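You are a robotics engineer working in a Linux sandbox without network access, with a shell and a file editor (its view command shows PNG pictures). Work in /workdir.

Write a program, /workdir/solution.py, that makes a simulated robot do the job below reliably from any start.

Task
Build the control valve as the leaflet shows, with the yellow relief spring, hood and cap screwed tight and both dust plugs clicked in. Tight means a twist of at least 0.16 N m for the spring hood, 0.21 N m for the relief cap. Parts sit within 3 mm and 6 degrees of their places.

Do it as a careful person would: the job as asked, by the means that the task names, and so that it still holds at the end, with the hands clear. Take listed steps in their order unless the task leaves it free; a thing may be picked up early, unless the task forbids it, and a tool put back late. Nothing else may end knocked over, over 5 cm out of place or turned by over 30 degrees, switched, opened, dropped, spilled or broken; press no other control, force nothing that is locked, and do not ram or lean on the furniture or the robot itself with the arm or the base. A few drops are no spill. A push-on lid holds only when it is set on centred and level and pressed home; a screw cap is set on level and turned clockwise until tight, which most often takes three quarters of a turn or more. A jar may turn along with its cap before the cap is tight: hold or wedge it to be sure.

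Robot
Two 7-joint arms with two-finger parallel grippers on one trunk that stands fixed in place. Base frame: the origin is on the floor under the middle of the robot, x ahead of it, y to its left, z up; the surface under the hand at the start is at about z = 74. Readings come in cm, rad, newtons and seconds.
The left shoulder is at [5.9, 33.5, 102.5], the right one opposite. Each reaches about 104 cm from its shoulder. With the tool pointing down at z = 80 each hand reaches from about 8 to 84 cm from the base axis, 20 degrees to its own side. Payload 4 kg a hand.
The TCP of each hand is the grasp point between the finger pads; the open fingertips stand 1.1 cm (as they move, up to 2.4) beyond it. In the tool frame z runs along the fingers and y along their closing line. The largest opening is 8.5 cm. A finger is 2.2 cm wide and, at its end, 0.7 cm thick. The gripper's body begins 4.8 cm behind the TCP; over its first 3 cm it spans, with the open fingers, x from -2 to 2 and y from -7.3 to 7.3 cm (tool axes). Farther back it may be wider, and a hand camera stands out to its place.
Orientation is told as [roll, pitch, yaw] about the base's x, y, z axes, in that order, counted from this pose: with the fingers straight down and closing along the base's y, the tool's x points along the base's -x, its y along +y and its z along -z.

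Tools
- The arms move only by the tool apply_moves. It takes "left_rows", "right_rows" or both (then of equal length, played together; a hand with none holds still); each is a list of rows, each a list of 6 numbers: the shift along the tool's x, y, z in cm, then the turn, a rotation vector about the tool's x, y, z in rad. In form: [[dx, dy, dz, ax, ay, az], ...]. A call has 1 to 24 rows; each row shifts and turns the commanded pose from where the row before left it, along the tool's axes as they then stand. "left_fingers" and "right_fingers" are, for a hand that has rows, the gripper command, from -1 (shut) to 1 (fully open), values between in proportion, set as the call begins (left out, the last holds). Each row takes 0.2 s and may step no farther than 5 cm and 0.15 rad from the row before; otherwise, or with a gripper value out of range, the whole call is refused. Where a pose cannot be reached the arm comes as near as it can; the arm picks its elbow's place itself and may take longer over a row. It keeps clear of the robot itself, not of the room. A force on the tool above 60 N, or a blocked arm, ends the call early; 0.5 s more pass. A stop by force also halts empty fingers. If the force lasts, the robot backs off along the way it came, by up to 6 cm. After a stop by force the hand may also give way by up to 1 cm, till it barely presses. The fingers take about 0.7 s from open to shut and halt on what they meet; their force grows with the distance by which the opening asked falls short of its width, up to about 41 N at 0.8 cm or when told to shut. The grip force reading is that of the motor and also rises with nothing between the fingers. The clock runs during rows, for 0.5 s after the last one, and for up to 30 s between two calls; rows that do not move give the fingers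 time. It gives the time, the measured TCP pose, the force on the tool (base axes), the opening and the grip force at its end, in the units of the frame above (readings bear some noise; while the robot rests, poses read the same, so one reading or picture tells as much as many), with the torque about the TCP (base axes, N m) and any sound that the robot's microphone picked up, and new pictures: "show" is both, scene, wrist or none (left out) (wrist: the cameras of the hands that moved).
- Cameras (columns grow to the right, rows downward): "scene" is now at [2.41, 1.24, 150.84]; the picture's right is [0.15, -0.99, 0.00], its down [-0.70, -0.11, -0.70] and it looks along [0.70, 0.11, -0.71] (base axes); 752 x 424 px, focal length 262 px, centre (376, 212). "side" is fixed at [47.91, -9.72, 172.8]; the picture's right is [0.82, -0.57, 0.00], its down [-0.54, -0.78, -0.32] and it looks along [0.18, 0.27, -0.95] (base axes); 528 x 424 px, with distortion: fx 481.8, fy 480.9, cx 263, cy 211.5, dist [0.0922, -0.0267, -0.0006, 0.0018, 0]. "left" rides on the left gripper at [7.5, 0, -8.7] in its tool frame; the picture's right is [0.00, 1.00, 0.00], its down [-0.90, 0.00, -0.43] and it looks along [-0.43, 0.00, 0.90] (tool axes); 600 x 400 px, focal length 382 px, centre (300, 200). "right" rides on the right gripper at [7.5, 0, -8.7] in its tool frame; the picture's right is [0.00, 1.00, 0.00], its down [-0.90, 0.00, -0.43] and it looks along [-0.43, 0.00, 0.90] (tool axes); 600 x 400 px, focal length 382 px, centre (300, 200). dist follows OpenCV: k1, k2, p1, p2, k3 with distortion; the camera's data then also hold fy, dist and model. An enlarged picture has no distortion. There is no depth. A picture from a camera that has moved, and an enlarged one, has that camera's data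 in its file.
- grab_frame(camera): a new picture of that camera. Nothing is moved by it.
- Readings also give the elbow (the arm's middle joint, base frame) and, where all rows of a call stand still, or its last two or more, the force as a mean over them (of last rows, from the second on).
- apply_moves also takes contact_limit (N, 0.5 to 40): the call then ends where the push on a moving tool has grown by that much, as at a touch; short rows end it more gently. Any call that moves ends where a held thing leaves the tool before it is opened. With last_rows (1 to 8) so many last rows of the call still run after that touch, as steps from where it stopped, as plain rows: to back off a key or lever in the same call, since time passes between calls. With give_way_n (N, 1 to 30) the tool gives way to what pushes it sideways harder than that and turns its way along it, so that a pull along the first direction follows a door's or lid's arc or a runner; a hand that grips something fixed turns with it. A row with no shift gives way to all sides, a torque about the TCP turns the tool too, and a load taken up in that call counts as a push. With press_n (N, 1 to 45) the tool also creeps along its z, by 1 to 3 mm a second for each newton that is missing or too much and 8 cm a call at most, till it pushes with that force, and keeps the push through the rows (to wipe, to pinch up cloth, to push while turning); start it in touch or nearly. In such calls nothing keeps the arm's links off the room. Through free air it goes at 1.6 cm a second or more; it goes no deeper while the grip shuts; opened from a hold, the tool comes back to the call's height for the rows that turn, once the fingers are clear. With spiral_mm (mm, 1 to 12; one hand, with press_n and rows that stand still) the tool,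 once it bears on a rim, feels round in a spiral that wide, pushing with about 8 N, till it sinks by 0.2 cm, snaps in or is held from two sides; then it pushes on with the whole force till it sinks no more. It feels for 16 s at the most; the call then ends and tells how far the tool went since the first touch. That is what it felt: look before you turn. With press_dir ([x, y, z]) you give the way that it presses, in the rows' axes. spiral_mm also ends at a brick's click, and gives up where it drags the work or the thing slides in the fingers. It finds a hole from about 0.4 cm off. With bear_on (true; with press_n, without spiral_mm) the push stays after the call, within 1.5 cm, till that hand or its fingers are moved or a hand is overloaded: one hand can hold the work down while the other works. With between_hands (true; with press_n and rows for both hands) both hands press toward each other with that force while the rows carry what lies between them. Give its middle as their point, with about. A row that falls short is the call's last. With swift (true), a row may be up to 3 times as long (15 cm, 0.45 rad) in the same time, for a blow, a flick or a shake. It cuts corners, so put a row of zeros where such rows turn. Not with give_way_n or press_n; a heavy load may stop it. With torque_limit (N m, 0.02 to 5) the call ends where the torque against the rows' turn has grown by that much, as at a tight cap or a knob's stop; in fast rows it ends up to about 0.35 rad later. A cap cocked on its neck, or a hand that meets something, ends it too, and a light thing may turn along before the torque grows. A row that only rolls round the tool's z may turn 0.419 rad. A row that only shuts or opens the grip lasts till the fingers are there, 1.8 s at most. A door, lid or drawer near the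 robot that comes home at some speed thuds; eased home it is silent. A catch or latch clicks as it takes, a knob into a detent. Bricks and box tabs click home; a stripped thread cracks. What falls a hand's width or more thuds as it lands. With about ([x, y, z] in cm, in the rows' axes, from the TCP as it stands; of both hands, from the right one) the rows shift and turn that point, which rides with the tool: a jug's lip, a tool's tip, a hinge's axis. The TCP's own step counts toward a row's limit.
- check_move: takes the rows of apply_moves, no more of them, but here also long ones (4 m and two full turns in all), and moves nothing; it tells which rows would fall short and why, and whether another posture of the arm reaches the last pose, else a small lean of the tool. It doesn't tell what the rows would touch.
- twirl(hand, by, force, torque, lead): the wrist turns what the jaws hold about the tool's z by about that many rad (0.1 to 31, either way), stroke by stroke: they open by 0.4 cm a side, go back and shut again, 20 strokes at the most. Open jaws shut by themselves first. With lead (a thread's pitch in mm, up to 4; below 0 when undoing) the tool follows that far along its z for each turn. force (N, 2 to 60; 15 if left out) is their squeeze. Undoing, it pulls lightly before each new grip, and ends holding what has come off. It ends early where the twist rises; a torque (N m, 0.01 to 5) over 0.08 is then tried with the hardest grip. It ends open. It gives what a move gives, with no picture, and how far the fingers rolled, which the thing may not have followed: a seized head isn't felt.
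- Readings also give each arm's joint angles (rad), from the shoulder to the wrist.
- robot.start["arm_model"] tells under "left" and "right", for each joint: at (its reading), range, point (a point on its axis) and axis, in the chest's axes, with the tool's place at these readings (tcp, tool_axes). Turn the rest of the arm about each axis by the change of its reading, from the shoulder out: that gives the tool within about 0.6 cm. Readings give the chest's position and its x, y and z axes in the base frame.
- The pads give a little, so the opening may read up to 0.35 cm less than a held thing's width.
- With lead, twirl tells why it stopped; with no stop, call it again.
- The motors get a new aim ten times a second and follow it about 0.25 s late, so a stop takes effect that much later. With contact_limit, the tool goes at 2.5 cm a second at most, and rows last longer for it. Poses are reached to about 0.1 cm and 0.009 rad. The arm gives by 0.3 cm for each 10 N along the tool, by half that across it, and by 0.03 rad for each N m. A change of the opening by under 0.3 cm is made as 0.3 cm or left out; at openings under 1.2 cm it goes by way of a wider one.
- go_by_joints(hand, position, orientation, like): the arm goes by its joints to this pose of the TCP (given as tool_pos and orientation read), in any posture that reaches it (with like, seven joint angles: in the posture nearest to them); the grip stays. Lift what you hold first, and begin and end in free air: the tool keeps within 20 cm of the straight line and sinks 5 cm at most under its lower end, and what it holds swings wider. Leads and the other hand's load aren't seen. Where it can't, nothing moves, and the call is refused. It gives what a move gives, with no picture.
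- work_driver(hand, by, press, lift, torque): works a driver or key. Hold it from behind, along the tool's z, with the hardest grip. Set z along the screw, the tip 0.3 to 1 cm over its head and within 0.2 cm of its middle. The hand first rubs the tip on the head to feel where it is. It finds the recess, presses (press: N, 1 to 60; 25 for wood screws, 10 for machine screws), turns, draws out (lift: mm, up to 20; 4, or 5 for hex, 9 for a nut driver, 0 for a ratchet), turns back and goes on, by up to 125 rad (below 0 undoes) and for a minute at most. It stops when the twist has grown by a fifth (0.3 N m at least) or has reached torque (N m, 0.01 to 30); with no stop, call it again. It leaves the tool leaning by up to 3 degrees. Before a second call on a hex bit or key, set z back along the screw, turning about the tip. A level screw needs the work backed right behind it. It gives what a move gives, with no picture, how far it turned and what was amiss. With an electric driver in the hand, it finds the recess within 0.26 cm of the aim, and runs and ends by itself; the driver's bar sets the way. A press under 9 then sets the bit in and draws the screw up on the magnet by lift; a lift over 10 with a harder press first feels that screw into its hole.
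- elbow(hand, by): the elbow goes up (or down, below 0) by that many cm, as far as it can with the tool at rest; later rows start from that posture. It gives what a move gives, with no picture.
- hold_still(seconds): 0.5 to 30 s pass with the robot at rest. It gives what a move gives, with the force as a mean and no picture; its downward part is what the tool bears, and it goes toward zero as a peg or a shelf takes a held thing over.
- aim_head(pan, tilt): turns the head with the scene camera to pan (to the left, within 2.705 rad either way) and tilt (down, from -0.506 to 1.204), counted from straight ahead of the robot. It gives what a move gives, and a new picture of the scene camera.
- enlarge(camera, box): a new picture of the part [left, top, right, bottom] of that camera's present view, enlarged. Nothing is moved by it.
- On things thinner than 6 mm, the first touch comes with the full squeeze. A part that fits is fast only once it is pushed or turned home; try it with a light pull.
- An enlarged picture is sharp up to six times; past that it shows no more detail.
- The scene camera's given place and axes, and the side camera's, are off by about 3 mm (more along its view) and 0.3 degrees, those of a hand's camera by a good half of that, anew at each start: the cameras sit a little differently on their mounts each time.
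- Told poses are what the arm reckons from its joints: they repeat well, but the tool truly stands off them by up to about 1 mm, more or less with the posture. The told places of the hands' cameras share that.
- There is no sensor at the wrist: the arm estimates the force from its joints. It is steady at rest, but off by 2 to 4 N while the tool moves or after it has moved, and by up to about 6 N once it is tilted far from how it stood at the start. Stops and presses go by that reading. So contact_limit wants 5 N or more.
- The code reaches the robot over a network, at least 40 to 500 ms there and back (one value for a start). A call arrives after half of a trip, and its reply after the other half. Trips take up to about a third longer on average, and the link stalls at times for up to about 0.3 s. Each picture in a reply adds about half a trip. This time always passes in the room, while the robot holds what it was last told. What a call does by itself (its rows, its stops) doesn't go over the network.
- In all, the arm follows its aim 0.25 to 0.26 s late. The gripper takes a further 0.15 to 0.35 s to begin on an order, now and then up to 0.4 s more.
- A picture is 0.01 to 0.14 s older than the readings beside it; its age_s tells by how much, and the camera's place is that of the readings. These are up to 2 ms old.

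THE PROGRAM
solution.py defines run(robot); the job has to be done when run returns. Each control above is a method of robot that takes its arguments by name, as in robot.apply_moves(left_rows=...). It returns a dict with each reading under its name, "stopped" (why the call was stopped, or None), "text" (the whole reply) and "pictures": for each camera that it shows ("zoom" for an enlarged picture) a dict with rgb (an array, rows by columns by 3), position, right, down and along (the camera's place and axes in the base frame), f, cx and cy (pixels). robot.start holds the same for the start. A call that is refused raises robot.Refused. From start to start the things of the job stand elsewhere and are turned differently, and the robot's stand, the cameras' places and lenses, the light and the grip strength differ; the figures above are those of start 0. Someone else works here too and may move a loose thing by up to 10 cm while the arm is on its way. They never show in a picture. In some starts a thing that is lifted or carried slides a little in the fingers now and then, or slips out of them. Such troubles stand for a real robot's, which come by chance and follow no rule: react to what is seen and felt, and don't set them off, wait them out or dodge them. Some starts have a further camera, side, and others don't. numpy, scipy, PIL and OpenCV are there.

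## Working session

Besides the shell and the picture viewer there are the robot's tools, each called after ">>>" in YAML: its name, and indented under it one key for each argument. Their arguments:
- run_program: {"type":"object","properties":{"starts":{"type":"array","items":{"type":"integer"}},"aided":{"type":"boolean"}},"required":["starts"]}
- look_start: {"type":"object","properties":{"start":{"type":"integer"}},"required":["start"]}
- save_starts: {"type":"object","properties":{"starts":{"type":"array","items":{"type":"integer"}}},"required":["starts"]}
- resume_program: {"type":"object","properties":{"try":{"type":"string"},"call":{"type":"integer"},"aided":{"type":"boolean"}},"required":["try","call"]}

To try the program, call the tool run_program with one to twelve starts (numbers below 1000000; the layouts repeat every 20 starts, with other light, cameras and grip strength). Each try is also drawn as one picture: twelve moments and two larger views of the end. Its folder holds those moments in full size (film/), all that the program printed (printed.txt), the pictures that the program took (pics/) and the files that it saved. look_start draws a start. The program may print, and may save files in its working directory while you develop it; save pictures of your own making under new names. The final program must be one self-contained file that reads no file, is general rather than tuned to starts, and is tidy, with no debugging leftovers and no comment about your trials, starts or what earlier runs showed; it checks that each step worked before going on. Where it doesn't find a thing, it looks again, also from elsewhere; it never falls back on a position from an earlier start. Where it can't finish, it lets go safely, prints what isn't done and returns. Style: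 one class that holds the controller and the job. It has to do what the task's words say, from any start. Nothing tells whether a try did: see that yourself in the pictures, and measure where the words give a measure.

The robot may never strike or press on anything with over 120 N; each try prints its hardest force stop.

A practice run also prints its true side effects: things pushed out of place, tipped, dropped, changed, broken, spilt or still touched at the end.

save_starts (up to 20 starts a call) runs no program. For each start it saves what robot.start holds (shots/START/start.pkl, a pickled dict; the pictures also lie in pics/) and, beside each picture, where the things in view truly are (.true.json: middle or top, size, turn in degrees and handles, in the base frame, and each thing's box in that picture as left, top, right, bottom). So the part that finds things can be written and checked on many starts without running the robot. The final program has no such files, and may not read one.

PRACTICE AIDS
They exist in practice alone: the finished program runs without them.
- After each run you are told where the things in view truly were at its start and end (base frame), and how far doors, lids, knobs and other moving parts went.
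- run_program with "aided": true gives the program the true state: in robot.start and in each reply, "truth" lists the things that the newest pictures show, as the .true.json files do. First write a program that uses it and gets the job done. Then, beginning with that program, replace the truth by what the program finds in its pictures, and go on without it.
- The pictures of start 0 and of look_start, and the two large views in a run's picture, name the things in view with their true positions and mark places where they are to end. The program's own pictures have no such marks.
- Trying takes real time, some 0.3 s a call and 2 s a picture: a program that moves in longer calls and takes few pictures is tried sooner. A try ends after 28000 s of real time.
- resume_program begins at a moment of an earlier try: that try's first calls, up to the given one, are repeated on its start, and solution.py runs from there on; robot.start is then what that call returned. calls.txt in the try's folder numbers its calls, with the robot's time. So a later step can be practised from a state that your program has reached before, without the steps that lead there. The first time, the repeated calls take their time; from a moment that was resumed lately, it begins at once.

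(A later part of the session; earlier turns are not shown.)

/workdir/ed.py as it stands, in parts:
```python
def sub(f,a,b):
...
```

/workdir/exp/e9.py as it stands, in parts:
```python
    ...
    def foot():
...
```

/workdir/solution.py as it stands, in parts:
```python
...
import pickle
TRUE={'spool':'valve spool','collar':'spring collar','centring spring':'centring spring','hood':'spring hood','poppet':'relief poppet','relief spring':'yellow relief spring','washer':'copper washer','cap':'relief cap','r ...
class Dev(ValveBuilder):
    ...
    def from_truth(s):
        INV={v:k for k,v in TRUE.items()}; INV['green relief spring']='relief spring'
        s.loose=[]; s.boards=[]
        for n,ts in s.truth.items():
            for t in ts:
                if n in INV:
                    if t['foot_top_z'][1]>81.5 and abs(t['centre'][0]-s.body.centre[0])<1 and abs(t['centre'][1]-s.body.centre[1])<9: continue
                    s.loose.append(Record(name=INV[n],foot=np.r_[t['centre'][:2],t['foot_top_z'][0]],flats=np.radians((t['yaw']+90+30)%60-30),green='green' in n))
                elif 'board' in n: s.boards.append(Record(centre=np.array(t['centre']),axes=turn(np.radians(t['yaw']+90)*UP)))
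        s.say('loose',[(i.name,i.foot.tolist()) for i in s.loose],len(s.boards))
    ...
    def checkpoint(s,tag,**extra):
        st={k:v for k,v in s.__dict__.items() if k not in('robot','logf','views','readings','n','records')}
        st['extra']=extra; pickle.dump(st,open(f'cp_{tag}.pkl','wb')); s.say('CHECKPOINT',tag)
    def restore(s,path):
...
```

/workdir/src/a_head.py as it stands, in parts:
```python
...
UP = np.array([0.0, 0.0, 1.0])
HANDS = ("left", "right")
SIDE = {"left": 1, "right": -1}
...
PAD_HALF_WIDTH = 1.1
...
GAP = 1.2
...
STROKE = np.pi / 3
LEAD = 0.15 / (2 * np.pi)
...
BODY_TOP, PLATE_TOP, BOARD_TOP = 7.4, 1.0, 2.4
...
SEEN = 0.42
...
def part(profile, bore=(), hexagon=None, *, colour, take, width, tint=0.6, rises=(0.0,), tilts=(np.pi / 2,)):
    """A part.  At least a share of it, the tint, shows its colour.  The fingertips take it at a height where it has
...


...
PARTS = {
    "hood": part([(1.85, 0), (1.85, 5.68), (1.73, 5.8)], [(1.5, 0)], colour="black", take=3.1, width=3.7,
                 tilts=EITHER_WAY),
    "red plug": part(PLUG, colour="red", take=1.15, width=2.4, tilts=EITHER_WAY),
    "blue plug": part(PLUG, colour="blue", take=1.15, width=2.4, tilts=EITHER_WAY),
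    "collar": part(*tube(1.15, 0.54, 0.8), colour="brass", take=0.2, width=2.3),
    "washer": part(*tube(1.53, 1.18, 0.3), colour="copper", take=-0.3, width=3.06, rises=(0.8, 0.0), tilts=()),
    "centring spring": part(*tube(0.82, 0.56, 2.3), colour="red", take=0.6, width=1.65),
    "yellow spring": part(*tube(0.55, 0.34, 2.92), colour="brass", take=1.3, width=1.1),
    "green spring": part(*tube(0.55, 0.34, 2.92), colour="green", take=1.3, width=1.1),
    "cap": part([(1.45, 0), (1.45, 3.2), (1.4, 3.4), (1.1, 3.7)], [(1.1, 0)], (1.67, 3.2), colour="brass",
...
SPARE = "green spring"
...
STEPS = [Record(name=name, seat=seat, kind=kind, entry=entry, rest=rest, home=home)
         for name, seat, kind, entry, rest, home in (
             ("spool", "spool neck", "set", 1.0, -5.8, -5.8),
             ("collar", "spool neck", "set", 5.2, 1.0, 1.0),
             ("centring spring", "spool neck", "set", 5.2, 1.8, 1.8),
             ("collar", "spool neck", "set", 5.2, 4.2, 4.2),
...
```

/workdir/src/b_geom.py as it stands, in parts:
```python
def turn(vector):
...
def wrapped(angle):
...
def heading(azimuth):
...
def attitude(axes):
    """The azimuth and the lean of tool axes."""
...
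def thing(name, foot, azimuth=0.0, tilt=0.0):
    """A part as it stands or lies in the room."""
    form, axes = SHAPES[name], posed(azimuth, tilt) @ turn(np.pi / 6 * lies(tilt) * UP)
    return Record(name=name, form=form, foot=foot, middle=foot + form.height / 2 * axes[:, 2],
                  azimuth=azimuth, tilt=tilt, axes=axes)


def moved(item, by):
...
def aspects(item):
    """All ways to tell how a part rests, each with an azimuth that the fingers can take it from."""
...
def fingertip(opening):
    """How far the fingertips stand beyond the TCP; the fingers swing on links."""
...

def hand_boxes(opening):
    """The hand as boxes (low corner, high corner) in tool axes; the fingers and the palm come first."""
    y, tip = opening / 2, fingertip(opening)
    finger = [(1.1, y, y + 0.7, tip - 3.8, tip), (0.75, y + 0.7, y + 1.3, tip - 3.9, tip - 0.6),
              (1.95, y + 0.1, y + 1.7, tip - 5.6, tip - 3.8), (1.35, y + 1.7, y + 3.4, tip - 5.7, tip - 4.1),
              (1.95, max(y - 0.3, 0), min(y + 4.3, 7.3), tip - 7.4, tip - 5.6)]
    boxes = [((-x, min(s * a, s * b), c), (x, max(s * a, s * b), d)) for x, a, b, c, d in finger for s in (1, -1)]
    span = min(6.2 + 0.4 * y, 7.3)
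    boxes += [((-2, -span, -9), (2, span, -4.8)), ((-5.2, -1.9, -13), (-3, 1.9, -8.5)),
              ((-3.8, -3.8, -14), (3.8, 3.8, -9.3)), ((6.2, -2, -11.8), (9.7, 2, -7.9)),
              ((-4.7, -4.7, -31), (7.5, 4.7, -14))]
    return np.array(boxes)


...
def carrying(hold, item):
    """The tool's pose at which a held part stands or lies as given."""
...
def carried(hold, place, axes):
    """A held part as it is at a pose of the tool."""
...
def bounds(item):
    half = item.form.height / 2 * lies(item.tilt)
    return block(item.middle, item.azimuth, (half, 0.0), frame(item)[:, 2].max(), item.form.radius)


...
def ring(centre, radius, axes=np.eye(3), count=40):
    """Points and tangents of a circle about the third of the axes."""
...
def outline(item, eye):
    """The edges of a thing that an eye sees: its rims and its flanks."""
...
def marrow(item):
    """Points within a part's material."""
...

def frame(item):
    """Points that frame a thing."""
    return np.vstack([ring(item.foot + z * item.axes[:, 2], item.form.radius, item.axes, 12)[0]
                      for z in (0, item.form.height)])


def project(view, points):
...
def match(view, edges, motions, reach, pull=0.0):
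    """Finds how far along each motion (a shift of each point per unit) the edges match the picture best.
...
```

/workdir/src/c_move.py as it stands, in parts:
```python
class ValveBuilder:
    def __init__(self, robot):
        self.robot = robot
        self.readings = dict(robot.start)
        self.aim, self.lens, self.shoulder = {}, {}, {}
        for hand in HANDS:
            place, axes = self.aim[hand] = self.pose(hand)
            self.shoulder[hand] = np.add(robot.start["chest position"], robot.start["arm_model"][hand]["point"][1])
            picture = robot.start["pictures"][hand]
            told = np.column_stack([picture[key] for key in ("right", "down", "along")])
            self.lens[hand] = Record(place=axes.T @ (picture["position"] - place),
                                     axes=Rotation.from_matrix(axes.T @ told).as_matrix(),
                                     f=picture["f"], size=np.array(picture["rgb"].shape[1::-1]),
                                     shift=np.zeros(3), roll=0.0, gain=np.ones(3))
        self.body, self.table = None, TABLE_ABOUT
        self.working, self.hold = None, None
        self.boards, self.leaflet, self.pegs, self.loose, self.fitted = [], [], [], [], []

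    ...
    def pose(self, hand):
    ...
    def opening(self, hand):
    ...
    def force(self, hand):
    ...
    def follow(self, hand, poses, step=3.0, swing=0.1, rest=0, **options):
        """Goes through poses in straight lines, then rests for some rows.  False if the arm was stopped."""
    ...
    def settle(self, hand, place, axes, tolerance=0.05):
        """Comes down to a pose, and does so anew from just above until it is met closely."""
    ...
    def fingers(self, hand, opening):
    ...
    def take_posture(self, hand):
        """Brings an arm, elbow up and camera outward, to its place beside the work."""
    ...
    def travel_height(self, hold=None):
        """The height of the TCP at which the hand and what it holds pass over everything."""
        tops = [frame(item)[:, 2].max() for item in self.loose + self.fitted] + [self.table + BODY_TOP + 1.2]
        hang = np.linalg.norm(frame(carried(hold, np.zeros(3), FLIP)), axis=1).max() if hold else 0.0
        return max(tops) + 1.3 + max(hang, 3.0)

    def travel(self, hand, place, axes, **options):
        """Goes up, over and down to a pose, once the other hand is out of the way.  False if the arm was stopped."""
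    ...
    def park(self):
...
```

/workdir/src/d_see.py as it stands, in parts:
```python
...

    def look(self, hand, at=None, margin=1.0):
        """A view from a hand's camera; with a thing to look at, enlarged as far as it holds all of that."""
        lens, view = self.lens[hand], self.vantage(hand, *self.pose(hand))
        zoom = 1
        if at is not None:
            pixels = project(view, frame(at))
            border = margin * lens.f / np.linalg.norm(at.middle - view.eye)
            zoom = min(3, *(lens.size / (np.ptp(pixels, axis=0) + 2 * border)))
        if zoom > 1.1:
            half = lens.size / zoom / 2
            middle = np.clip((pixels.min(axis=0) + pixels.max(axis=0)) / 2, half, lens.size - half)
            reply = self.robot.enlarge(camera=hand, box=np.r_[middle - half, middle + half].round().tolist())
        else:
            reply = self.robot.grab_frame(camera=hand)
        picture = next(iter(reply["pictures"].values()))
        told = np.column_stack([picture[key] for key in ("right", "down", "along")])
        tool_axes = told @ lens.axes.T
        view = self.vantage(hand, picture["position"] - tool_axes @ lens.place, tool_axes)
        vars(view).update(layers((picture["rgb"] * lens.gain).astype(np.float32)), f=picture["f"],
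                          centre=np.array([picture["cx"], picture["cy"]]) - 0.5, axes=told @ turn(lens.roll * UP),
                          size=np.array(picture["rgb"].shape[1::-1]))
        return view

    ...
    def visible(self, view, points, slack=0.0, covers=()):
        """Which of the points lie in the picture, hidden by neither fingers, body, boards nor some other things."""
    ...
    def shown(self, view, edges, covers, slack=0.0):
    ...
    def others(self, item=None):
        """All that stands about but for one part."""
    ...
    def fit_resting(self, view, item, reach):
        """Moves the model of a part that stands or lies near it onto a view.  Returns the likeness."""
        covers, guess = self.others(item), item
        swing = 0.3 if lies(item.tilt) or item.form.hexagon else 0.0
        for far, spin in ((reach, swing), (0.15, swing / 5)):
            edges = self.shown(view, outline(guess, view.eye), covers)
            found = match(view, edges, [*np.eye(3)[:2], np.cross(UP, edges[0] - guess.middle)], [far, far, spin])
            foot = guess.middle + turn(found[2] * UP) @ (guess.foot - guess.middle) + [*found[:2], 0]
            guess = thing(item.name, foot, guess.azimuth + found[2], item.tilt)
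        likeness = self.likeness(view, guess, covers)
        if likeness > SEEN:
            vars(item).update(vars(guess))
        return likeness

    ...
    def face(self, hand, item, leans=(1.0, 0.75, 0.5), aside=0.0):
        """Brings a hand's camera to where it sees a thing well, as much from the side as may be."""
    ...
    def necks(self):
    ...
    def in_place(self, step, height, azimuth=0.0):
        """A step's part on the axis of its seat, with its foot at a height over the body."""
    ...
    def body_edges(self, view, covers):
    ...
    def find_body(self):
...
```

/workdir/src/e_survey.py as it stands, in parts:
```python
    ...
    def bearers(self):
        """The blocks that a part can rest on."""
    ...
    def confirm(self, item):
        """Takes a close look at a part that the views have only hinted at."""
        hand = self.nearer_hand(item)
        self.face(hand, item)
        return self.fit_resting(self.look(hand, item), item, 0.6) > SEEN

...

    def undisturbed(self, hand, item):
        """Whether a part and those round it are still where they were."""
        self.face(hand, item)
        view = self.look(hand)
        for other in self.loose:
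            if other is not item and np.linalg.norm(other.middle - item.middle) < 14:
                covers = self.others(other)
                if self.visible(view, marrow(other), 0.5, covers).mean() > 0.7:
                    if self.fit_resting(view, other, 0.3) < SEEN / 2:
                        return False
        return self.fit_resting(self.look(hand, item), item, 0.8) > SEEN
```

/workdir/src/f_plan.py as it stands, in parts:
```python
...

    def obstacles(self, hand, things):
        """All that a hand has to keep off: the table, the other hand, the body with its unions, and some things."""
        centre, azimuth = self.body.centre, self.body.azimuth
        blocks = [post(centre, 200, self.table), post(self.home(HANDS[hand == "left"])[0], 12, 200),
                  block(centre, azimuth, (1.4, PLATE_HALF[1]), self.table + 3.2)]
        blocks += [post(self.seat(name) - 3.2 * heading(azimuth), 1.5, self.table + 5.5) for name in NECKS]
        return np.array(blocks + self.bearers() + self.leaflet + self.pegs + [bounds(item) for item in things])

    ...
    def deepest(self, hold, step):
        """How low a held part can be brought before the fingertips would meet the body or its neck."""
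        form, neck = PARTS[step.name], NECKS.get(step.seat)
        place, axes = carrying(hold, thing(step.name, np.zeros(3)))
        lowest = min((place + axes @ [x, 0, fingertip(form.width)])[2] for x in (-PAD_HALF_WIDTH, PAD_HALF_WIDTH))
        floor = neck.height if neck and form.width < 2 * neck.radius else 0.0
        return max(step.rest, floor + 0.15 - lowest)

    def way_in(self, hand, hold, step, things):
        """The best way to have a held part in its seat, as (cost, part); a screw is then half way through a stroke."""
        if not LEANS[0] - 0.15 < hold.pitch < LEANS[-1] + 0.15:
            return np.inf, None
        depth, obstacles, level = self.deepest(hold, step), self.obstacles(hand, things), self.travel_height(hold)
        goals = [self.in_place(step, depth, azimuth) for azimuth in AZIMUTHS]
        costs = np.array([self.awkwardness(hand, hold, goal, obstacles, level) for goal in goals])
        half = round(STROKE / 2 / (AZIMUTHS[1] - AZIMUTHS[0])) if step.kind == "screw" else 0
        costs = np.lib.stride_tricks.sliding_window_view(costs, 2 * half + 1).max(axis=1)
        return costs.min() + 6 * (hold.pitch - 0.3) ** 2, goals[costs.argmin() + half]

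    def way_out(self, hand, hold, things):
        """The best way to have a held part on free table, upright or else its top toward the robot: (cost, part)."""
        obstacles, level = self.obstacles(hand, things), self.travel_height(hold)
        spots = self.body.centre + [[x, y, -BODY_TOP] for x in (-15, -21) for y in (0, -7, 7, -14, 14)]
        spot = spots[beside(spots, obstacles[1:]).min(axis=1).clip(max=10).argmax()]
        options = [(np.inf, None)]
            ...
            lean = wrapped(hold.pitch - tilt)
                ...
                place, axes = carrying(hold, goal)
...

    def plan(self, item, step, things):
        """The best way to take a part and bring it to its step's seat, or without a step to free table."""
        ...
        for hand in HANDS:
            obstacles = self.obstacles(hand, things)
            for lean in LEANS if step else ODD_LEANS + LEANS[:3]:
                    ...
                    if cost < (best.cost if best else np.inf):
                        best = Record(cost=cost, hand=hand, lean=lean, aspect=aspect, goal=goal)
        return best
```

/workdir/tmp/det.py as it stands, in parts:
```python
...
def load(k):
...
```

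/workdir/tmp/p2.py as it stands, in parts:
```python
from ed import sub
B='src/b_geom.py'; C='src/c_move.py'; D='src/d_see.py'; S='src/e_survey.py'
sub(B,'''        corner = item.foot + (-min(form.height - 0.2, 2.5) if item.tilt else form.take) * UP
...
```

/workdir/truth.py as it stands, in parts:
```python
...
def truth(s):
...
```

```bash
cd /workdir && cat > tmp/p3.py <<'E'
from ed import sub
B='src/b_geom.py'; D='src/d_see.py'; S='src/e_survey.py'; F='src/f_plan.py'
sub(B,'''def hand_boxes(''','''def lowest_corner(place, axes, opening):
    """The height of the fingertips' lowest corner at a pose."""
    return place[2] + fingertip(opening) * axes[2, 2] - PAD_HALF_WIDTH * abs(axes[2, 0])


def hand_boxes(''')
sub(B,'''def frame(item):
    """Points that frame a thing."""
    return np.vstack([ring(item.foot + z * item.axes[:, 2], item.form.radius, item.axes, 12)[0]
                      for z in (0, item.form.height)])
''','''def frame(*items):
    """Points that frame some things."""
    return np.vstack([ring(item.foot + z * item.axes[:, 2], item.form.radius, item.axes, 12)[0]
                      for item in items for z in (0, item.form.height)])


def top_of(item):
    return frame(item)[:, 2].max()
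''')
sub(B,'(half, 0.0), frame(item)[:, 2].max(),','(half, 0.0), top_of(item),')
sub('src/c_move.py','[frame(item)[:, 2].max() for item','[top_of(item) for item')
sub(B,'''    return Record(name=name, form=form, foot=foot, middle=foot + form.height / 2 * axes[:, 2],
                  azimuth=azimuth, tilt=tilt, axes=axes)''','''    return Record(name=name, form=form, foot=foot, middle=foot + form.height / 2 * axes[:, 2],
                  azimuth=azimuth, tilt=tilt, axes=axes, doubted=False)''')
sub(D,'''            vars(item).update(vars(guess))''','''            vars(item).update(vars(guess), doubted=item.doubted)''')
sub(D,'''    def look(self, hand, at=None, margin=1.0):
        """A view from a hand's camera; with a thing to look at, enlarged as far as it holds all of that."""''','''    def look(self, hand, *at, margin=1.0):
        """A view from a hand's camera; with things to look at, enlarged as far as it holds them."""''')
sub(D,'''        if at is not None:
            pixels = project(view, frame(at))
            border = margin * lens.f / np.linalg.norm(at.middle - view.eye)''','''        if at:
            pixels = project(view, frame(*at))
            border = margin * lens.f / np.linalg.norm(at[0].middle - view.eye)''')
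s=open(S).read()
i=s.index('    def undisturbed')
s=s[:i]+'''    def neighbours_stand(self, view, item):
        """Whether the parts round one are still where they were, as far as a view shows them."""
        near = [other for other in self.loose if 0 < np.linalg.norm(other.middle - item.middle) < 14]
        return all(self.fit_resting(view, other, 0.3) > SEEN / 2 for other in near
                   if self.visible(view, marrow(other), 0.5, self.others(other)).mean() > 0.7)

    def locate(self, name):
        """A loose part of some name, made sure of by a fresh look; None if it can't be found."""
        for attempt in range(4):
            if attempt:
                self.survey(name)
            item = min((item for item in self.loose if item.name == name), key=lambda item: item.tilt, default=None)
            if item and self.confirm(item) and (attempt or self.neighbours_stand(self.look(self.working), item)):
                return item
        return None
'''
s=s.replace('''        """Takes a close look at a part that the views have only hinted at."""''','''        """Takes a close look at a part.  Whether it is there."""''').replace('item, 0.6) > SEEN','item, 0.8) > SEEN')
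open(S,'w').write(s)
s=open(F).read()
s=s.replace('''def obstacles(self, hand, things):
        """All that a hand has to keep off: the table, the other hand, the body with its unions, and some things."""''','''def obstacles(self, hand, but=None):
        """All that a hand has to keep off but for one part: table, other hand, the body's unions and what stands."""''')
s=s.replace('''        return np.array(blocks + self.bearers() + self.leaflet + self.pegs + [bounds(item) for item in things])''','''        blocks += [bounds(item) for item in self.others(but)]
        return np.array(blocks + self.bearers() + self.leaflet + self.pegs)''')
s=s.replace('''        place, axes = carrying(hold, thing(step.name, np.zeros(3)))
        lowest = min((place + axes @ [x, 0, fingertip(form.width)])[2] for x in (-PAD_HALF_WIDTH, PAD_HALF_WIDTH))
''','').replace('floor + 0.15 - lowest)','floor + 0.15 - lowest_corner(*carrying(hold, thing(step.name, 0 * UP)), form.width))')
s=s.replace('hold, step, things)','hold, step, obstacles)').replace('hold, things)','hold, obstacles)')
s=s.replace('depth, obstacles, level = self.deepest(hold, step), self.obstacles(hand, things), self.travel_height(hold)','depth, level = self.deepest(hold, step), self.travel_height(hold)')
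s=s.replace('obstacles, level = self.obstacles(hand, things), self.travel_height(hold)','level = self.travel_height(hold)')
s=s.replace('def plan(self, item, step, things):','def plan(self, item, step=None):').replace('obstacles = self.obstacles(hand, things)','obstacles = self.obstacles(hand, item)')
s=s.replace('''                    more, goal = self.way_in(hand, hold, step, obstacles) if step else self.way_out(hand, hold, obstacles)
''','''                    more, goal = (self.way_in(hand, hold, step, obstacles) if step
                                  else self.way_out(hand, hold, obstacles))
''')
s=s.replace('Record(cost=cost, hand=hand, lean=lean, aspect=aspect, goal=goal)','Record(cost=cost, hand=hand, hold=hold, aspect=aspect, goal=goal)')
open(F,'w').write(s)
E
PYTHONPATH=. python3 tmp/p3.py
cat > src/g_work.py <<'E'

    # ------------------------------------------------------------------ taking and putting

    def holds(self, hand):
        """Whether the fingers still have their part."""
        if self.hold and not -0.3 < self.opening(hand) - PARTS[self.hold.name].width < 0.6:
            self.hold = None
        return self.hold is not None

    def let_go(self, hand, name):
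        self.fingers(hand, PARTS[name].width + GAP)
        self.aim[hand], self.hold = self.pose(hand), None

    def pick(self, item, plan):
        """Takes a part as planned and lifts it off its place.  Whether that worked."""
        hand, hold, aspect, width = plan.hand, plan.hold, plan.aspect, item.form.width
        place, axes = carrying(hold, aspect)
        over = (top_of(item) + 1.5 - lowest_corner(place, axes, width)) * UP
        self.fingers(hand, width + GAP)
        if not self.travel(hand, place + over, axes, rest=2):
            return False
        if attitude(axes)[1] > 0:
            if self.fit_resting(self.look(hand, item), item, 0.8) < SEEN and not item.doubted:
                item.doubted = True
                return False
            aspect = min(aspects(item), key=lambda other: abs(wrapped(other.azimuth - aspect.azimuth))
                         + abs(other.tilt - aspect.tilt))
            place, axes = carrying(hold, aspect)
        self.follow(hand, [(place + over, axes)])
        if not any(self.follow(hand, [(place + 0.4 * UP, axes)], step=0.4, contact_limit=limit) for limit in (8, 8)):
            return False
        self.settle(hand, place + 0.2 * hold.grounded * UP, axes, 0.08)
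        if hold.grounded:
            self.shift(hand, -0.7 * UP, step=0.08, contact_limit=5)
            self.shift(hand, 0.3 * UP, rest=2)
        place, axes = self.pose(hand)
        self.fingers(hand, 0)
        self.hold = Record(name=item.name, foot=axes.T @ (aspect.foot - place) * [1, 0, 1], pitch=hold.pitch)
        if self.holds(hand):
            lifted = self.shift(hand, 2.2 * UP, step=0.5, contact_limit=25)
            if lifted or not self.holds(hand):
                self.loose = [other for other in self.loose if other is not item]
            if lifted and self.holds(hand):
                return True
        self.let_go(hand, item.name)
        return False

    def check_hold(self, hand):
        """Looks whether the held part has slid in the fingers.  Whether it is still there."""
        if self.holds(hand) and self.hold.name in SLIDE_SEEN_FROM:
            before = carried(self.hold, *self.pose(hand))
            hold, likeness = self.fit_held(self.look(hand, before), self.hold)
            slid = np.linalg.norm(carried(hold, *self.pose(hand)).foot - before.foot)
            if likeness > SEEN and slid > SLIDE_SEEN_FROM[hold.name]:
                self.hold = hold
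        return self.holds(hand)

    def set_down(self, hand):
        """Puts the held part on free table."""
        name, goal = self.hold.name, self.way_out(hand, self.hold, self.obstacles(hand))[1]
        if goal:
            self.travel(hand, *carrying(self.hold, moved(goal, 2.5 * UP)), rest=2)
            if self.check_hold(hand):
                place, axes = carrying(self.hold, goal)
                self.follow(hand, [(place + 1.2 * UP, axes)])
                self.follow(hand, [(place - 0.6 * UP, axes)], step=0.1, contact_limit=5)
                self.loose.append(goal)
        self.let_go(hand, name)

    def set_out(self, item):
        """Brings a part to free table, where it is easy to take; if it is hemmed in, a neighbour instead."""
        for other in sorted(self.loose, key=lambda other: np.linalg.norm(other.middle - item.middle))[:3]:
            plan = other.name != SPARE and self.plan(other)
            if plan:
                if self.pick(other, plan):
                    self.set_down(plan.hand)
                return

    # ------------------------------------------------------------------ fitting

    def height_held(self, hand, step):
        return (carried(self.hold, *self.pose(hand)).foot - self.seat(step.seat))[2]

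    def lower(self, hand, step, goal):
        """Lowers the held part into its seat, feeling for the way in where needed.  Whether it went down."""
        depth = self.deepest(self.hold, step)
        place, axes = carrying(self.hold, goal)
        self.settle(hand, place + (step.entry + 0.4) * UP, axes)
        for limit in (8, 14):
            self.follow(hand, [(place + (depth - 0.05) * UP, axes)], step=0.3, contact_limit=limit, rest=1)
            if not (self.holds(hand) and depth + SLACK[step.kind] < self.height_held(hand, step) < step.entry - 0.2):
                break
        if self.holds(hand) and (step.kind != "set" or self.height_held(hand, step) > depth + SLACK["set"]):
            self.press(hand, FEELING_FORCE[step.kind], spiral_mm=4)
        return self.holds(hand) and self.height_held(hand, step) < depth + SLACK[step.kind]

    def insert(self, hand, step, azimuth):
        """Brings the held part to its seat and puts it in, screwing it tight if it has a thread."""
        place, axes = carrying(self.hold, moved(self.in_place(step, 0.0, azimuth), -3.5 * heading(azimuth)))
        self.travel(hand, np.r_[place[:2], self.travel_height(self.hold)], axes, rest=2)
        if not self.holds(hand):
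            return False
        view = self.look(hand)
        self.fit_body(view, 0.3, covers=[carried(self.hold, view.tool, view.tool_axes)])
        self.travel(hand, *carrying(self.hold, self.in_place(step, step.entry + 1.0, azimuth)), rest=2)
        for offset in (0.0, 0.3, -0.3):
            if not self.check_hold(hand):
                return False
            goal = moved(self.in_place(step, 0.0, azimuth), offset * heading(azimuth))
            if self.lower(hand, step, goal) and (step.kind != "screw" or self.screw(hand, step)):
                return True
            if self.holds(hand):
                self.shift(hand, (step.entry + 1.0 - self.height_held(hand, step)) * UP, step=0.5, rest=2,
                           contact_limit=25)
        return False

    def wind(self, hand, step, middle, by, pressing=False):
        """Turns what sits on a neck clockwise by about an angle, in strokes about an azimuth.

        Returns how far it went, and whether it stalled.
        """
        seat, sense, gone, stalls, free = self.seat(step.seat), np.sign(by), 0.0, 0, True
        while abs(gone) < abs(by) and stalls < 2:
            start, end = attitude(self.pose(hand)[1])[0], middle - sense * STROKE / 2
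            again = start + sense * STROKE * (sense * (start - end) < 0.2)
            if again != start or not free:
                self.fingers(hand, PARTS[step.name].width + GAP)
                self.aim[hand] = self.pose(hand)
                self.follow(hand, [carrying(self.hold, self.in_place(step, step.rest - LEAD * gone, azimuth))
                                   for azimuth in np.linspace(start, again, 5)[1:]], swing=0.14, rest=1)
                self.fingers(hand, 0)
            place, axes = self.aim[hand]
            poses = [(seat + turn(-angle * UP) @ (place - seat) - LEAD * angle * UP, turn(-angle * UP) @ axes)
                     for angle in np.linspace(0, again - end, 25)[1:]]
            push = dict(press_n=5, press_dir=(axes.T @ -UP).tolist()) if pressing else {}
            free = self.follow(hand, poses, torque_limit=TIGHT, **push)
            went = again - attitude(self.pose(hand)[1])[0]
            gone, stalls = gone + went, stalls + 1 if abs(went) < 0.08 else 0
            if not self.holds(hand):
                break
        return gone, stalls == 2

    def screw(self, hand, step):
        """Screws the held part tight.  False if it misses the thread, or jams and has been undone again."""
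        middle = attitude(self.pose(hand)[1])[0]
        gone, stalled = self.wind(hand, step, middle, 2.5, pressing=True)
        if not stalled and self.holds(hand):
            if self.shift(hand, 0.7 * UP, step=0.08, contact_limit=7) or not self.holds(hand):
                return False
            more, stalled = self.wind(hand, step, middle, 1.3 * (step.rest - step.home) / LEAD)
            gone += more
        if stalled and gone > 0.6 * (step.rest - step.home) / LEAD:
            return True
        if self.holds(hand):
            self.wind(hand, step, middle, -gone - 1.0)
        return False

    def click(self, hand, step):
        """Presses a plug home with the shut fingertips."""
        self.shift(hand, 3.0 * UP)
        self.fingers(hand, 0)
        axes = self.aim[hand][1]
        place = self.seat(step.seat) + (step.rest + PARTS[step.name].height) * UP - axes @ [-1.0, 0, fingertip(0)]
        self.follow(hand, [(place + 2.0 * UP, axes), (place + 0.4 * UP, axes)], rest=1)
        self.press(hand, 45, rows=16)

    def sighted(self, hand, step):
        """The part that was fitted last as it truly stands on its seat, or None if it isn't seen there."""
        body, last = self.body, self.fitted[-1]
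        for aside in (0.0, -0.5 * SIDE[hand], 0.4 * SIDE[hand]):
            self.face(hand, last, aside=aside)
            view = self.look(hand, last, self.in_place(step, step.entry), margin=1.5)
            self.fit_body(view, 0.3)
            covers, across, found = self.others(last), view.axes[:, 0], []
            for height in np.arange(step.home, step.entry + 0.4, 0.4):
                item = self.in_place(step, height, last.azimuth)
                edges = self.shown(view, outline(item, view.eye), covers)
                rise, shift = match(view, edges, [UP, across], [0.3, 0.1])
                likeness = self.likeness(view, moved(item, rise * UP + shift * across), covers)
                found.append((likeness + 0.1 * (height + rise < step.home + TOO_HIGH), height + rise))
            self.body = body
            likeness, height = max(found)
            if likeness > SEEN:
                return self.in_place(step, height, last.azimuth)
        return None

    def fit(self, plan, step):
        """Puts the held part in its place and looks whether it sits there."""
        hand = plan.hand
        inserted = self.insert(hand, step, plan.goal.azimuth)
        if not inserted and self.holds(hand):
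            self.set_down(hand)
            return False
        self.let_go(hand, step.name)
        self.fitted.append(self.in_place(step, step.home, attitude(self.aim[hand][1])[0]))
        if inserted and step.kind == "click":
            self.click(hand, step)
        item = self.sighted(hand, step)
        if item and (item.foot - self.fitted[-1].foot)[2] < TOO_HIGH:
            return True
        self.fitted.pop()
        self.loose += [item] if item else []
        return False

    # ------------------------------------------------------------------ the job

    def prepare(self):
        """Sets up the arms and their cameras, and finds the work."""
        for hand in HANDS:
            self.take_posture(hand)
            if not self.calibrate(hand):
                self.shift(hand, -6.0 * UP, rest=2)
                self.calibrate(hand)
        if not self.find_body():
            return False
        self.survey()
        return True

    def make_way(self):
        """Sets out the parts beside the body that the growing valve would keep the hands from."""
        for index, step in enumerate(STEPS):
            self.fitted = [self.in_place(earlier, earlier.home) for earlier in STEPS[:index]]
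            plans = [self.plan(item, step) for item in self.loose
                     if item.name == step.name and item.foot[2] < self.table + PLATE_TOP + 0.2 and step.name != "spool"]
            self.fitted = []
            if not all(plan and plan.cost < 12 for plan in plans):
                item = self.locate(step.name)
                if item:
                    self.set_out(item)

    def build(self, step):
        """Does one of the leaflet's steps, trying anew after a mishap."""
        for _ in range(10):
            item = self.locate(step.name)
            if item is None:
                break
            plan, count = self.plan(item, step), len(self.loose)
            if plan is None:
                self.set_out(item)
            elif self.pick(item, plan) and self.fit(plan, step):
                return True
            if len(self.loose) < count:
                self.survey(step.name)
        return False

    def run(self):
        try:
            if self.prepare():
                self.make_way()
                for step in STEPS:
                    if not self.build(step):
                        break
        except self.robot.Refused as refusal:
            print("The robot refused a move:", refusal)
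        if self.hold:
            self.set_down(self.working)
        self.park()
        left = [step.name for step in STEPS[len(self.fitted):]]
        print("Not fitted: " + ", ".join(left) if left else "The valve is built.")


def run(robot):
    ValveBuilder(robot).run()
E
cat >> src/a_head.py <<'E'

# By kind of step: how far short of its rest a part may stop, and the force in N with which it feels its way in.
SLACK = {"set": 0.35, "screw": 0.75, "click": 0.5}
FEELING_FORCE = {"set": 11, "screw": 9, "click": 25}
TIGHT = 0.5
TOO_HIGH = 0.35

# The parts whose slide in the fingers the camera can measure, and the least slide that it tells for sure.
SLIDE_SEEN_FROM = {"spool": 0.0, "hood": 0.35, "cap": 0.25, "collar": 0.35, "red plug": 0.25, "blue plug": 0.25}
E
cat > dev.py <<'E'


import pickle,time,traceback
TRUE={'spool':'valve spool','collar':'spring collar','centring spring':'centring spring','hood':'spring hood','poppet':'relief poppet','yellow spring':'yellow relief spring','green spring':'green relief spring','washer':'copper washer','cap':'relief cap','red plug':'red dust plug','blue plug':'blue dust plug'}
def fmt(x):
    if isinstance(x,np.ndarray): return str(np.round(x,2).tolist()).replace(' ','')
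    if isinstance(x,(float,np.floating)): return f'{x:.2f}'
    if isinstance(x,Record) and hasattr(x,'middle'): return f'<{x.name} {fmt(x.foot)} a{np.degrees(x.azimuth):.0f} t{np.degrees(x.tilt):.0f}>'
    if isinstance(x,(tuple,list)): return '('+' '.join(map(fmt,x))+')'
    return str(x)
class Tap:
    def __init__(t,robot,dev): t.r=robot; t.d=dev; t.start=robot.start; t.Refused=robot.Refused; t.n=0
    def __getattr__(t,name):
        def f(**k):
            r=getattr(t.r,name)(**k); t.n+=1; t.d.take(r)
            extra=[l for l in r['text'].split('\n') if l.startswith(('heard','tool went'))]
            st=r.get('stopped') or ''
            if st or extra: t.d.say('    !',st.replace('; the commanded pose is now the measured one','')[:90],*extra,t=r.get('t'))
            return r
        return f
class Dev(ValveBuilder):
    def __init__(s,robot,path=None):
        s.n=0; s.truth={}; s.logf=open('log.txt','w'); s.t0=time.process_time(); s.lastv=None; s.step=None
        super().__init__(Tap(robot,s)); s.take(robot.start)
        if path: s.__dict__.update(pickle.load(open(path,'rb')))
    def checkpoint(s,tag):
        pickle.dump({k:v for k,v in s.__dict__.items() if k not in('robot','logf','readings','n','t0','lastv')},open(f'cp_{tag}.pkl','wb'))
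    def say(s,*a,t=None):
        s.logf.write(f"[{t or s.readings['t']:.0f}] "+' '.join(map(fmt,a))+'\n'); s.logf.flush()
    def take(s,r):
        T=r.get('truth') or []
        if isinstance(T,dict): T=T.get('things',[])
        for t in T:
            old=s.truth.setdefault(t['name'],[]); c=np.array(t['centre'])
            if t['name']=='spring collar':
                near=sorted(old,key=lambda o:np.linalg.norm(o['centre']-c))
                if len(old)<2 and (not near or np.linalg.norm(near[0]['centre']-c)>1): old.append(t); continue
                if np.linalg.norm(near[0]['centre']-c)>1: old.append(t); del old[:-6]
                else: near[0].update(t)
                continue
            if old and np.linalg.norm(old[0]['centre']-c)>.45 and not(s.step and TRUE[s.step.name]==t['name'] and (s.hold or s.fitted and s.fitted[-1].name==s.step.name)):
                s.say('  TRUTH MOVED',t['name'],np.array(old[0]['centre']),'->',c,'tilt',t['tilt'])
            old[:]=[t]
    def err(s,item):
        ts=s.truth.get(TRUE[item.name])
        if not ts: return ''
        t=min(ts,key=lambda t:np.linalg.norm(t['centre']-item.middle))
        return f"E{fmt(turn(-attitude(s.aim[s.working or 'left'][1])[0]*UP)@(t['centre']-item.middle))} t{t['tilt']:.0f}"
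    def look(s,*a,**k):
        v=super().look(*a,**k); s.n+=1; v.n=s.n; s.lastv=v; return v
    def draw(s,v,item=None,edges=None):
        if not hasattr(v,'im'): v.im=np.ascontiguousarray(v.image.clip(0,255).astype('u1')[...,::-1])
        if item is not None: edges=s.shown(v,outline(item,v.eye),s.others(item) if item.name!=getattr(s.hold,'name','') and any(i is item for i in s.loose) else s.necks())
        if len(edges[0]):
            for u,w in project(v,edges[0]): cv2.circle(v.im,(int(round(u)),int(round(w))),0,(0,255,0) if item else (255,0,255),-1)
        cv2.imwrite(f'v{v.n:03d}.jpg',v.im,[cv2.IMWRITE_JPEG_QUALITY,93])
    def calibrate(s,h):
        r=super().calibrate(h); s.say('calib',h,r,s.lens[h].shift,s.lens[h].gain); return r
    def fit_body(s,v,*a,**k):
        b=s.body.centre; r=super().fit_body(v,*a,**k); s.say('   body',f'v{v.n}',r,s.body.centre-b,s.body.centre); s.draw(v,edges=s.body_edges(v,[])); return r
    def fit_resting(s,v,item,reach):
        f=item.foot; r=super().fit_resting(v,item,reach); s.draw(v,item)
        if reach>.3 or r<.45: s.say('   rest' if reach>.3 else '   neigh',f'v{v.n}',item,r,item.foot-f,s.err(item))
        return r
    def fit_held(s,v,hold):
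        h,q=super().fit_held(v,hold); a,b=carried(hold,v.tool,v.tool_axes),carried(h,v.tool,v.tool_axes); s.draw(v,b)
        s.say('   held',f'v{v.n}',hold.name,q,turn(-a.azimuth*UP)@(b.foot-a.foot),np.degrees(b.tilt-a.tilt),'model',s.err(a),'fit',s.err(b)); return h,q
    def find(s,views,name,fallen):
        t=time.process_time(); s.best=[]; r=super().find(views,name,fallen)
        s.say('  find',name,r and s.loose[-1],r and s.err(s.loose[-1]),s.best,f'{time.process_time()-t:.0f}s'); return r
    def scan(s,views,name,tilt,rise):
        r=super().scan(views,name,tilt,rise); s.best.append(sorted([x[0] for x in r])[::-1][:2]); return r
    def survey(s,fallen=None):
        s.say('SURVEY',fallen); super().survey(fallen); s.say('  boards',[np.array(b[:3]) for b in s.boards],'leaflet',s.leaflet and np.array(s.leaflet[0][:5]))
    def pick(s,item,p):
        s.say(' pick',item,p.hand,'cost',p.cost,'pitch',p.hold.pitch,'from',p.aspect,'to',p.goal); r=super().pick(item,p); s.say(' picked',r,s.opening(p.hand)); return r
    def lower(s,h,step,goal):
        r=super().lower(h,step,goal); s.say(' lowered',step.name,r,s.hold and carried(s.hold,*s.pose(h)).foot-s.seat(step.seat),s.force(h)); return r
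    def press(s,h,force,**k):
        a=s.pose(h)[0]; super().press(h,force,**k); s.say('   press',force,s.pose(h)[0]-a,'tip',lowest_corner(*s.pose(h),s.opening(h))-s.body.centre[2])
    def wind(s,h,step,middle,by,**k):
        r=super().wind(h,step,middle,by,**k); s.say(' wind',step.name,by,np.degrees(r[0]),r[1],s.force(h)); return r
    def set_down(s,h):
        s.say(' SET DOWN',s.hold.name); super().set_down(h)
    def sighted(s,h,step):
        s.q=[]; r=super().sighted(h,step); s.draw(s.lastv,r or s.fitted[-1])
        s.say(' sighted',f'v{s.n}',step.name,r and (r.foot-s.fitted[-1].foot)[2],'q',max(s.q),s.err(s.fitted[-1])); return r
    def likeness(s,*a):
        q=super().likeness(*a); s.q=getattr(s,'q',[])[-60:]+[q]; return q
    def build(s,step):
        s.step=step; s.checkpoint(len(s.fitted)); s.say('== STEP',len(s.fitted),step.name,'call',s.robot.n,f'cpu {time.process_time()-s.t0:.0f}'); r=super().build(step)
        if not r: s.say('FAILED',step.name)
        return r
    def run(s):
        try: super().run()
        except Exception: s.say('CRASH',traceback.format_exc()); raise
        s.say('END',len(s.fitted))
def run(robot): Dev(robot).run()
E
cat > mk.sh <<'E'
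#!/bin/bash
# mk.sh            -> final;   mk.sh dev [exp/x.py] -> with logging
cd /workdir; cat src/[a-g]_*.py > solution.py
if [ "$1" = dev ]; then cat dev.py $2 >> solution.py; fi
python3 -m py_compile solution.py && awk 'length>120{print FILENAME": "FNR}' src/*.py; wc -l solution.py
E
./mk.sh dev; python3 -m pyflakes solution.py 2>/dev/null | head
```

```text
1379 solution.py
```

>>> run_program:
  starts: [0,2]
  aided: true

```text
start 0: the program ran to its end; ended at 1618 s after 873 calls; force stops 0; side effects: none; picture: runs/016_start0/film.png
truly, at the start (base frame, cm): valve spool middle [74.4, 31.1, 80.0], turned -66.0 degrees; spring collar middle [68.0, 28.3, 76.8], turned -66.0 degrees; centring spring middle [72.2, 36.2, 77.6], turned -66.0 degrees; spring collar middle [65.8, 33.4, 76.8], turned -66.0 degrees; relief poppet middle [84.9, 16.8, 76.1], turned -176.0 degrees; yellow relief spring middle [73.6, -23.6, 77.9], turned -112.0 degrees; copper washer middle [71.1, -10.8, 77.3], turned -112.0 degrees; spring hood middle [69.2, 41.0, 79.3], turned -66.0 degrees; relief cap middle [69.1, -15.9, 78.2], turned -112.0 degrees; red dust plug middle [63.6, 38.5, 77.3], turned -66.0 degrees; blue dust plug middle [67.1, -21.0, 77.3], turned -112.0 degrees; relief parts board middle [72.1, -17.1, 75.9], turned -112.0 degrees; green relief spring middle [75.6, -18.5, 77.9], turned -112.0 degrees
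truly, at the end (base frame, cm): valve spool middle [71.0, 13.2, 81.1], turned -82.0 degrees; spring collar middle [71.0, 13.2, 82.8], turned -74.0 degrees; centring spring middle [71.0, 13.1, 84.4], turned -135.0 degrees; spring collar middle [71.0, 13.2, 86.0], turned 160.0 degrees; relief poppet middle [71.0, 6.8, 82.3], turned -141.0 degrees; yellow relief spring middle [71.0, 6.8, 83.1], turned -72.0 degrees; copper washer middle [71.0, 6.8, 81.5], turned -132.0 degrees; spring hood middle [71.0, 13.2, 84.3], turned -88.0 degrees; relief cap middle [71.0, 6.8, 84.0], turned -129.0 degrees; red dust plug middle [63.7, 38.8, 77.3], turned -70.0 degrees; blue dust plug middle [67.1, -21.0, 77.3], turned -112.0 degrees; spool parts board middle [68.7, 34.7, 75.8], turned -67.0 degrees; relief parts board middle [72.1, -17.1, 75.9], turned -112.0 degrees; green relief spring middle [75.6, -18.5, 77.9], turned -112.0 degrees
Not fitted: cap, red plug, blue plug

start 2: the program ran to its end; ended at 670 s after 393 calls; force stops 0; side effects: none; picture: runs/016_start2/film.png
truly, at the start (base frame, cm): valve spool middle [70.7, 25.1, 80.0], turned -55.0 degrees; spring collar middle [65.0, 21.1, 76.8], turned -55.0 degrees; centring spring middle [67.5, 29.6, 77.6], turned -55.0 degrees; spring collar middle [61.8, 25.6, 76.8], turned -55.0 degrees; relief poppet middle [77.8, 5.7, 76.1], turned 153.0 degrees; yellow relief spring middle [74.2, -32.4, 77.9], turned -77.0 degrees; copper washer middle [64.9, -23.2, 77.3], turned -77.0 degrees; spring hood middle [63.6, 33.7, 79.3], turned -55.0 degrees; relief cap middle [66.1, -28.6, 78.2], turned -77.0 degrees; red dust plug middle [58.5, 30.2, 77.3], turned -55.0 degrees; blue dust plug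 middle [67.4, -33.9, 77.3], turned -77.0 degrees; spool parts board middle [64.4, 27.4, 75.8], turned -55.0 degrees; relief parts board middle [69.3, -27.9, 75.9], turned -77.0 degrees; green relief spring middle [73.0, -27.0, 77.9], turned -77.0 degrees
truly, at the end (base frame, cm): valve spool middle [71.0, 3.2, 81.1], turned -71.0 degrees; spring collar middle [71.0, 3.2, 82.8], turned -55.0 degrees; centring spring middle [70.9, 3.2, 84.4], turned -79.0 degrees; spring collar middle [61.9, 25.5, 77.6], turned 8.0 degrees; relief poppet middle [56.0, 0.1, 76.1], turned 116.0 degrees; yellow relief spring middle [74.2, -32.4, 77.9], turned -77.0 degrees; copper washer middle [64.9, -23.2, 77.3], turned -77.0 degrees; spring hood middle [63.6, 33.7, 79.3], turned -55.0 degrees; relief cap middle [66.1, -28.6, 78.2], turned -77.0 degrees; red dust plug middle [58.5, 30.2, 77.3], turned -55.0 degrees; blue dust plug middle [67.4, -33.9, 77.3], turned -77.0 degrees; spool parts board middle [64.4, 27.4, 75.8], turned -55.0 degrees; relief parts board middle [69.3, -27.9, 75.9], turned -77.0 degrees; green relief spring middle [73.0, -27.0, 77.9], turned -77.0 degrees
Not fitted: collar, hood, poppet, yellow spring, washer, cap, red plug, blue plug
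```

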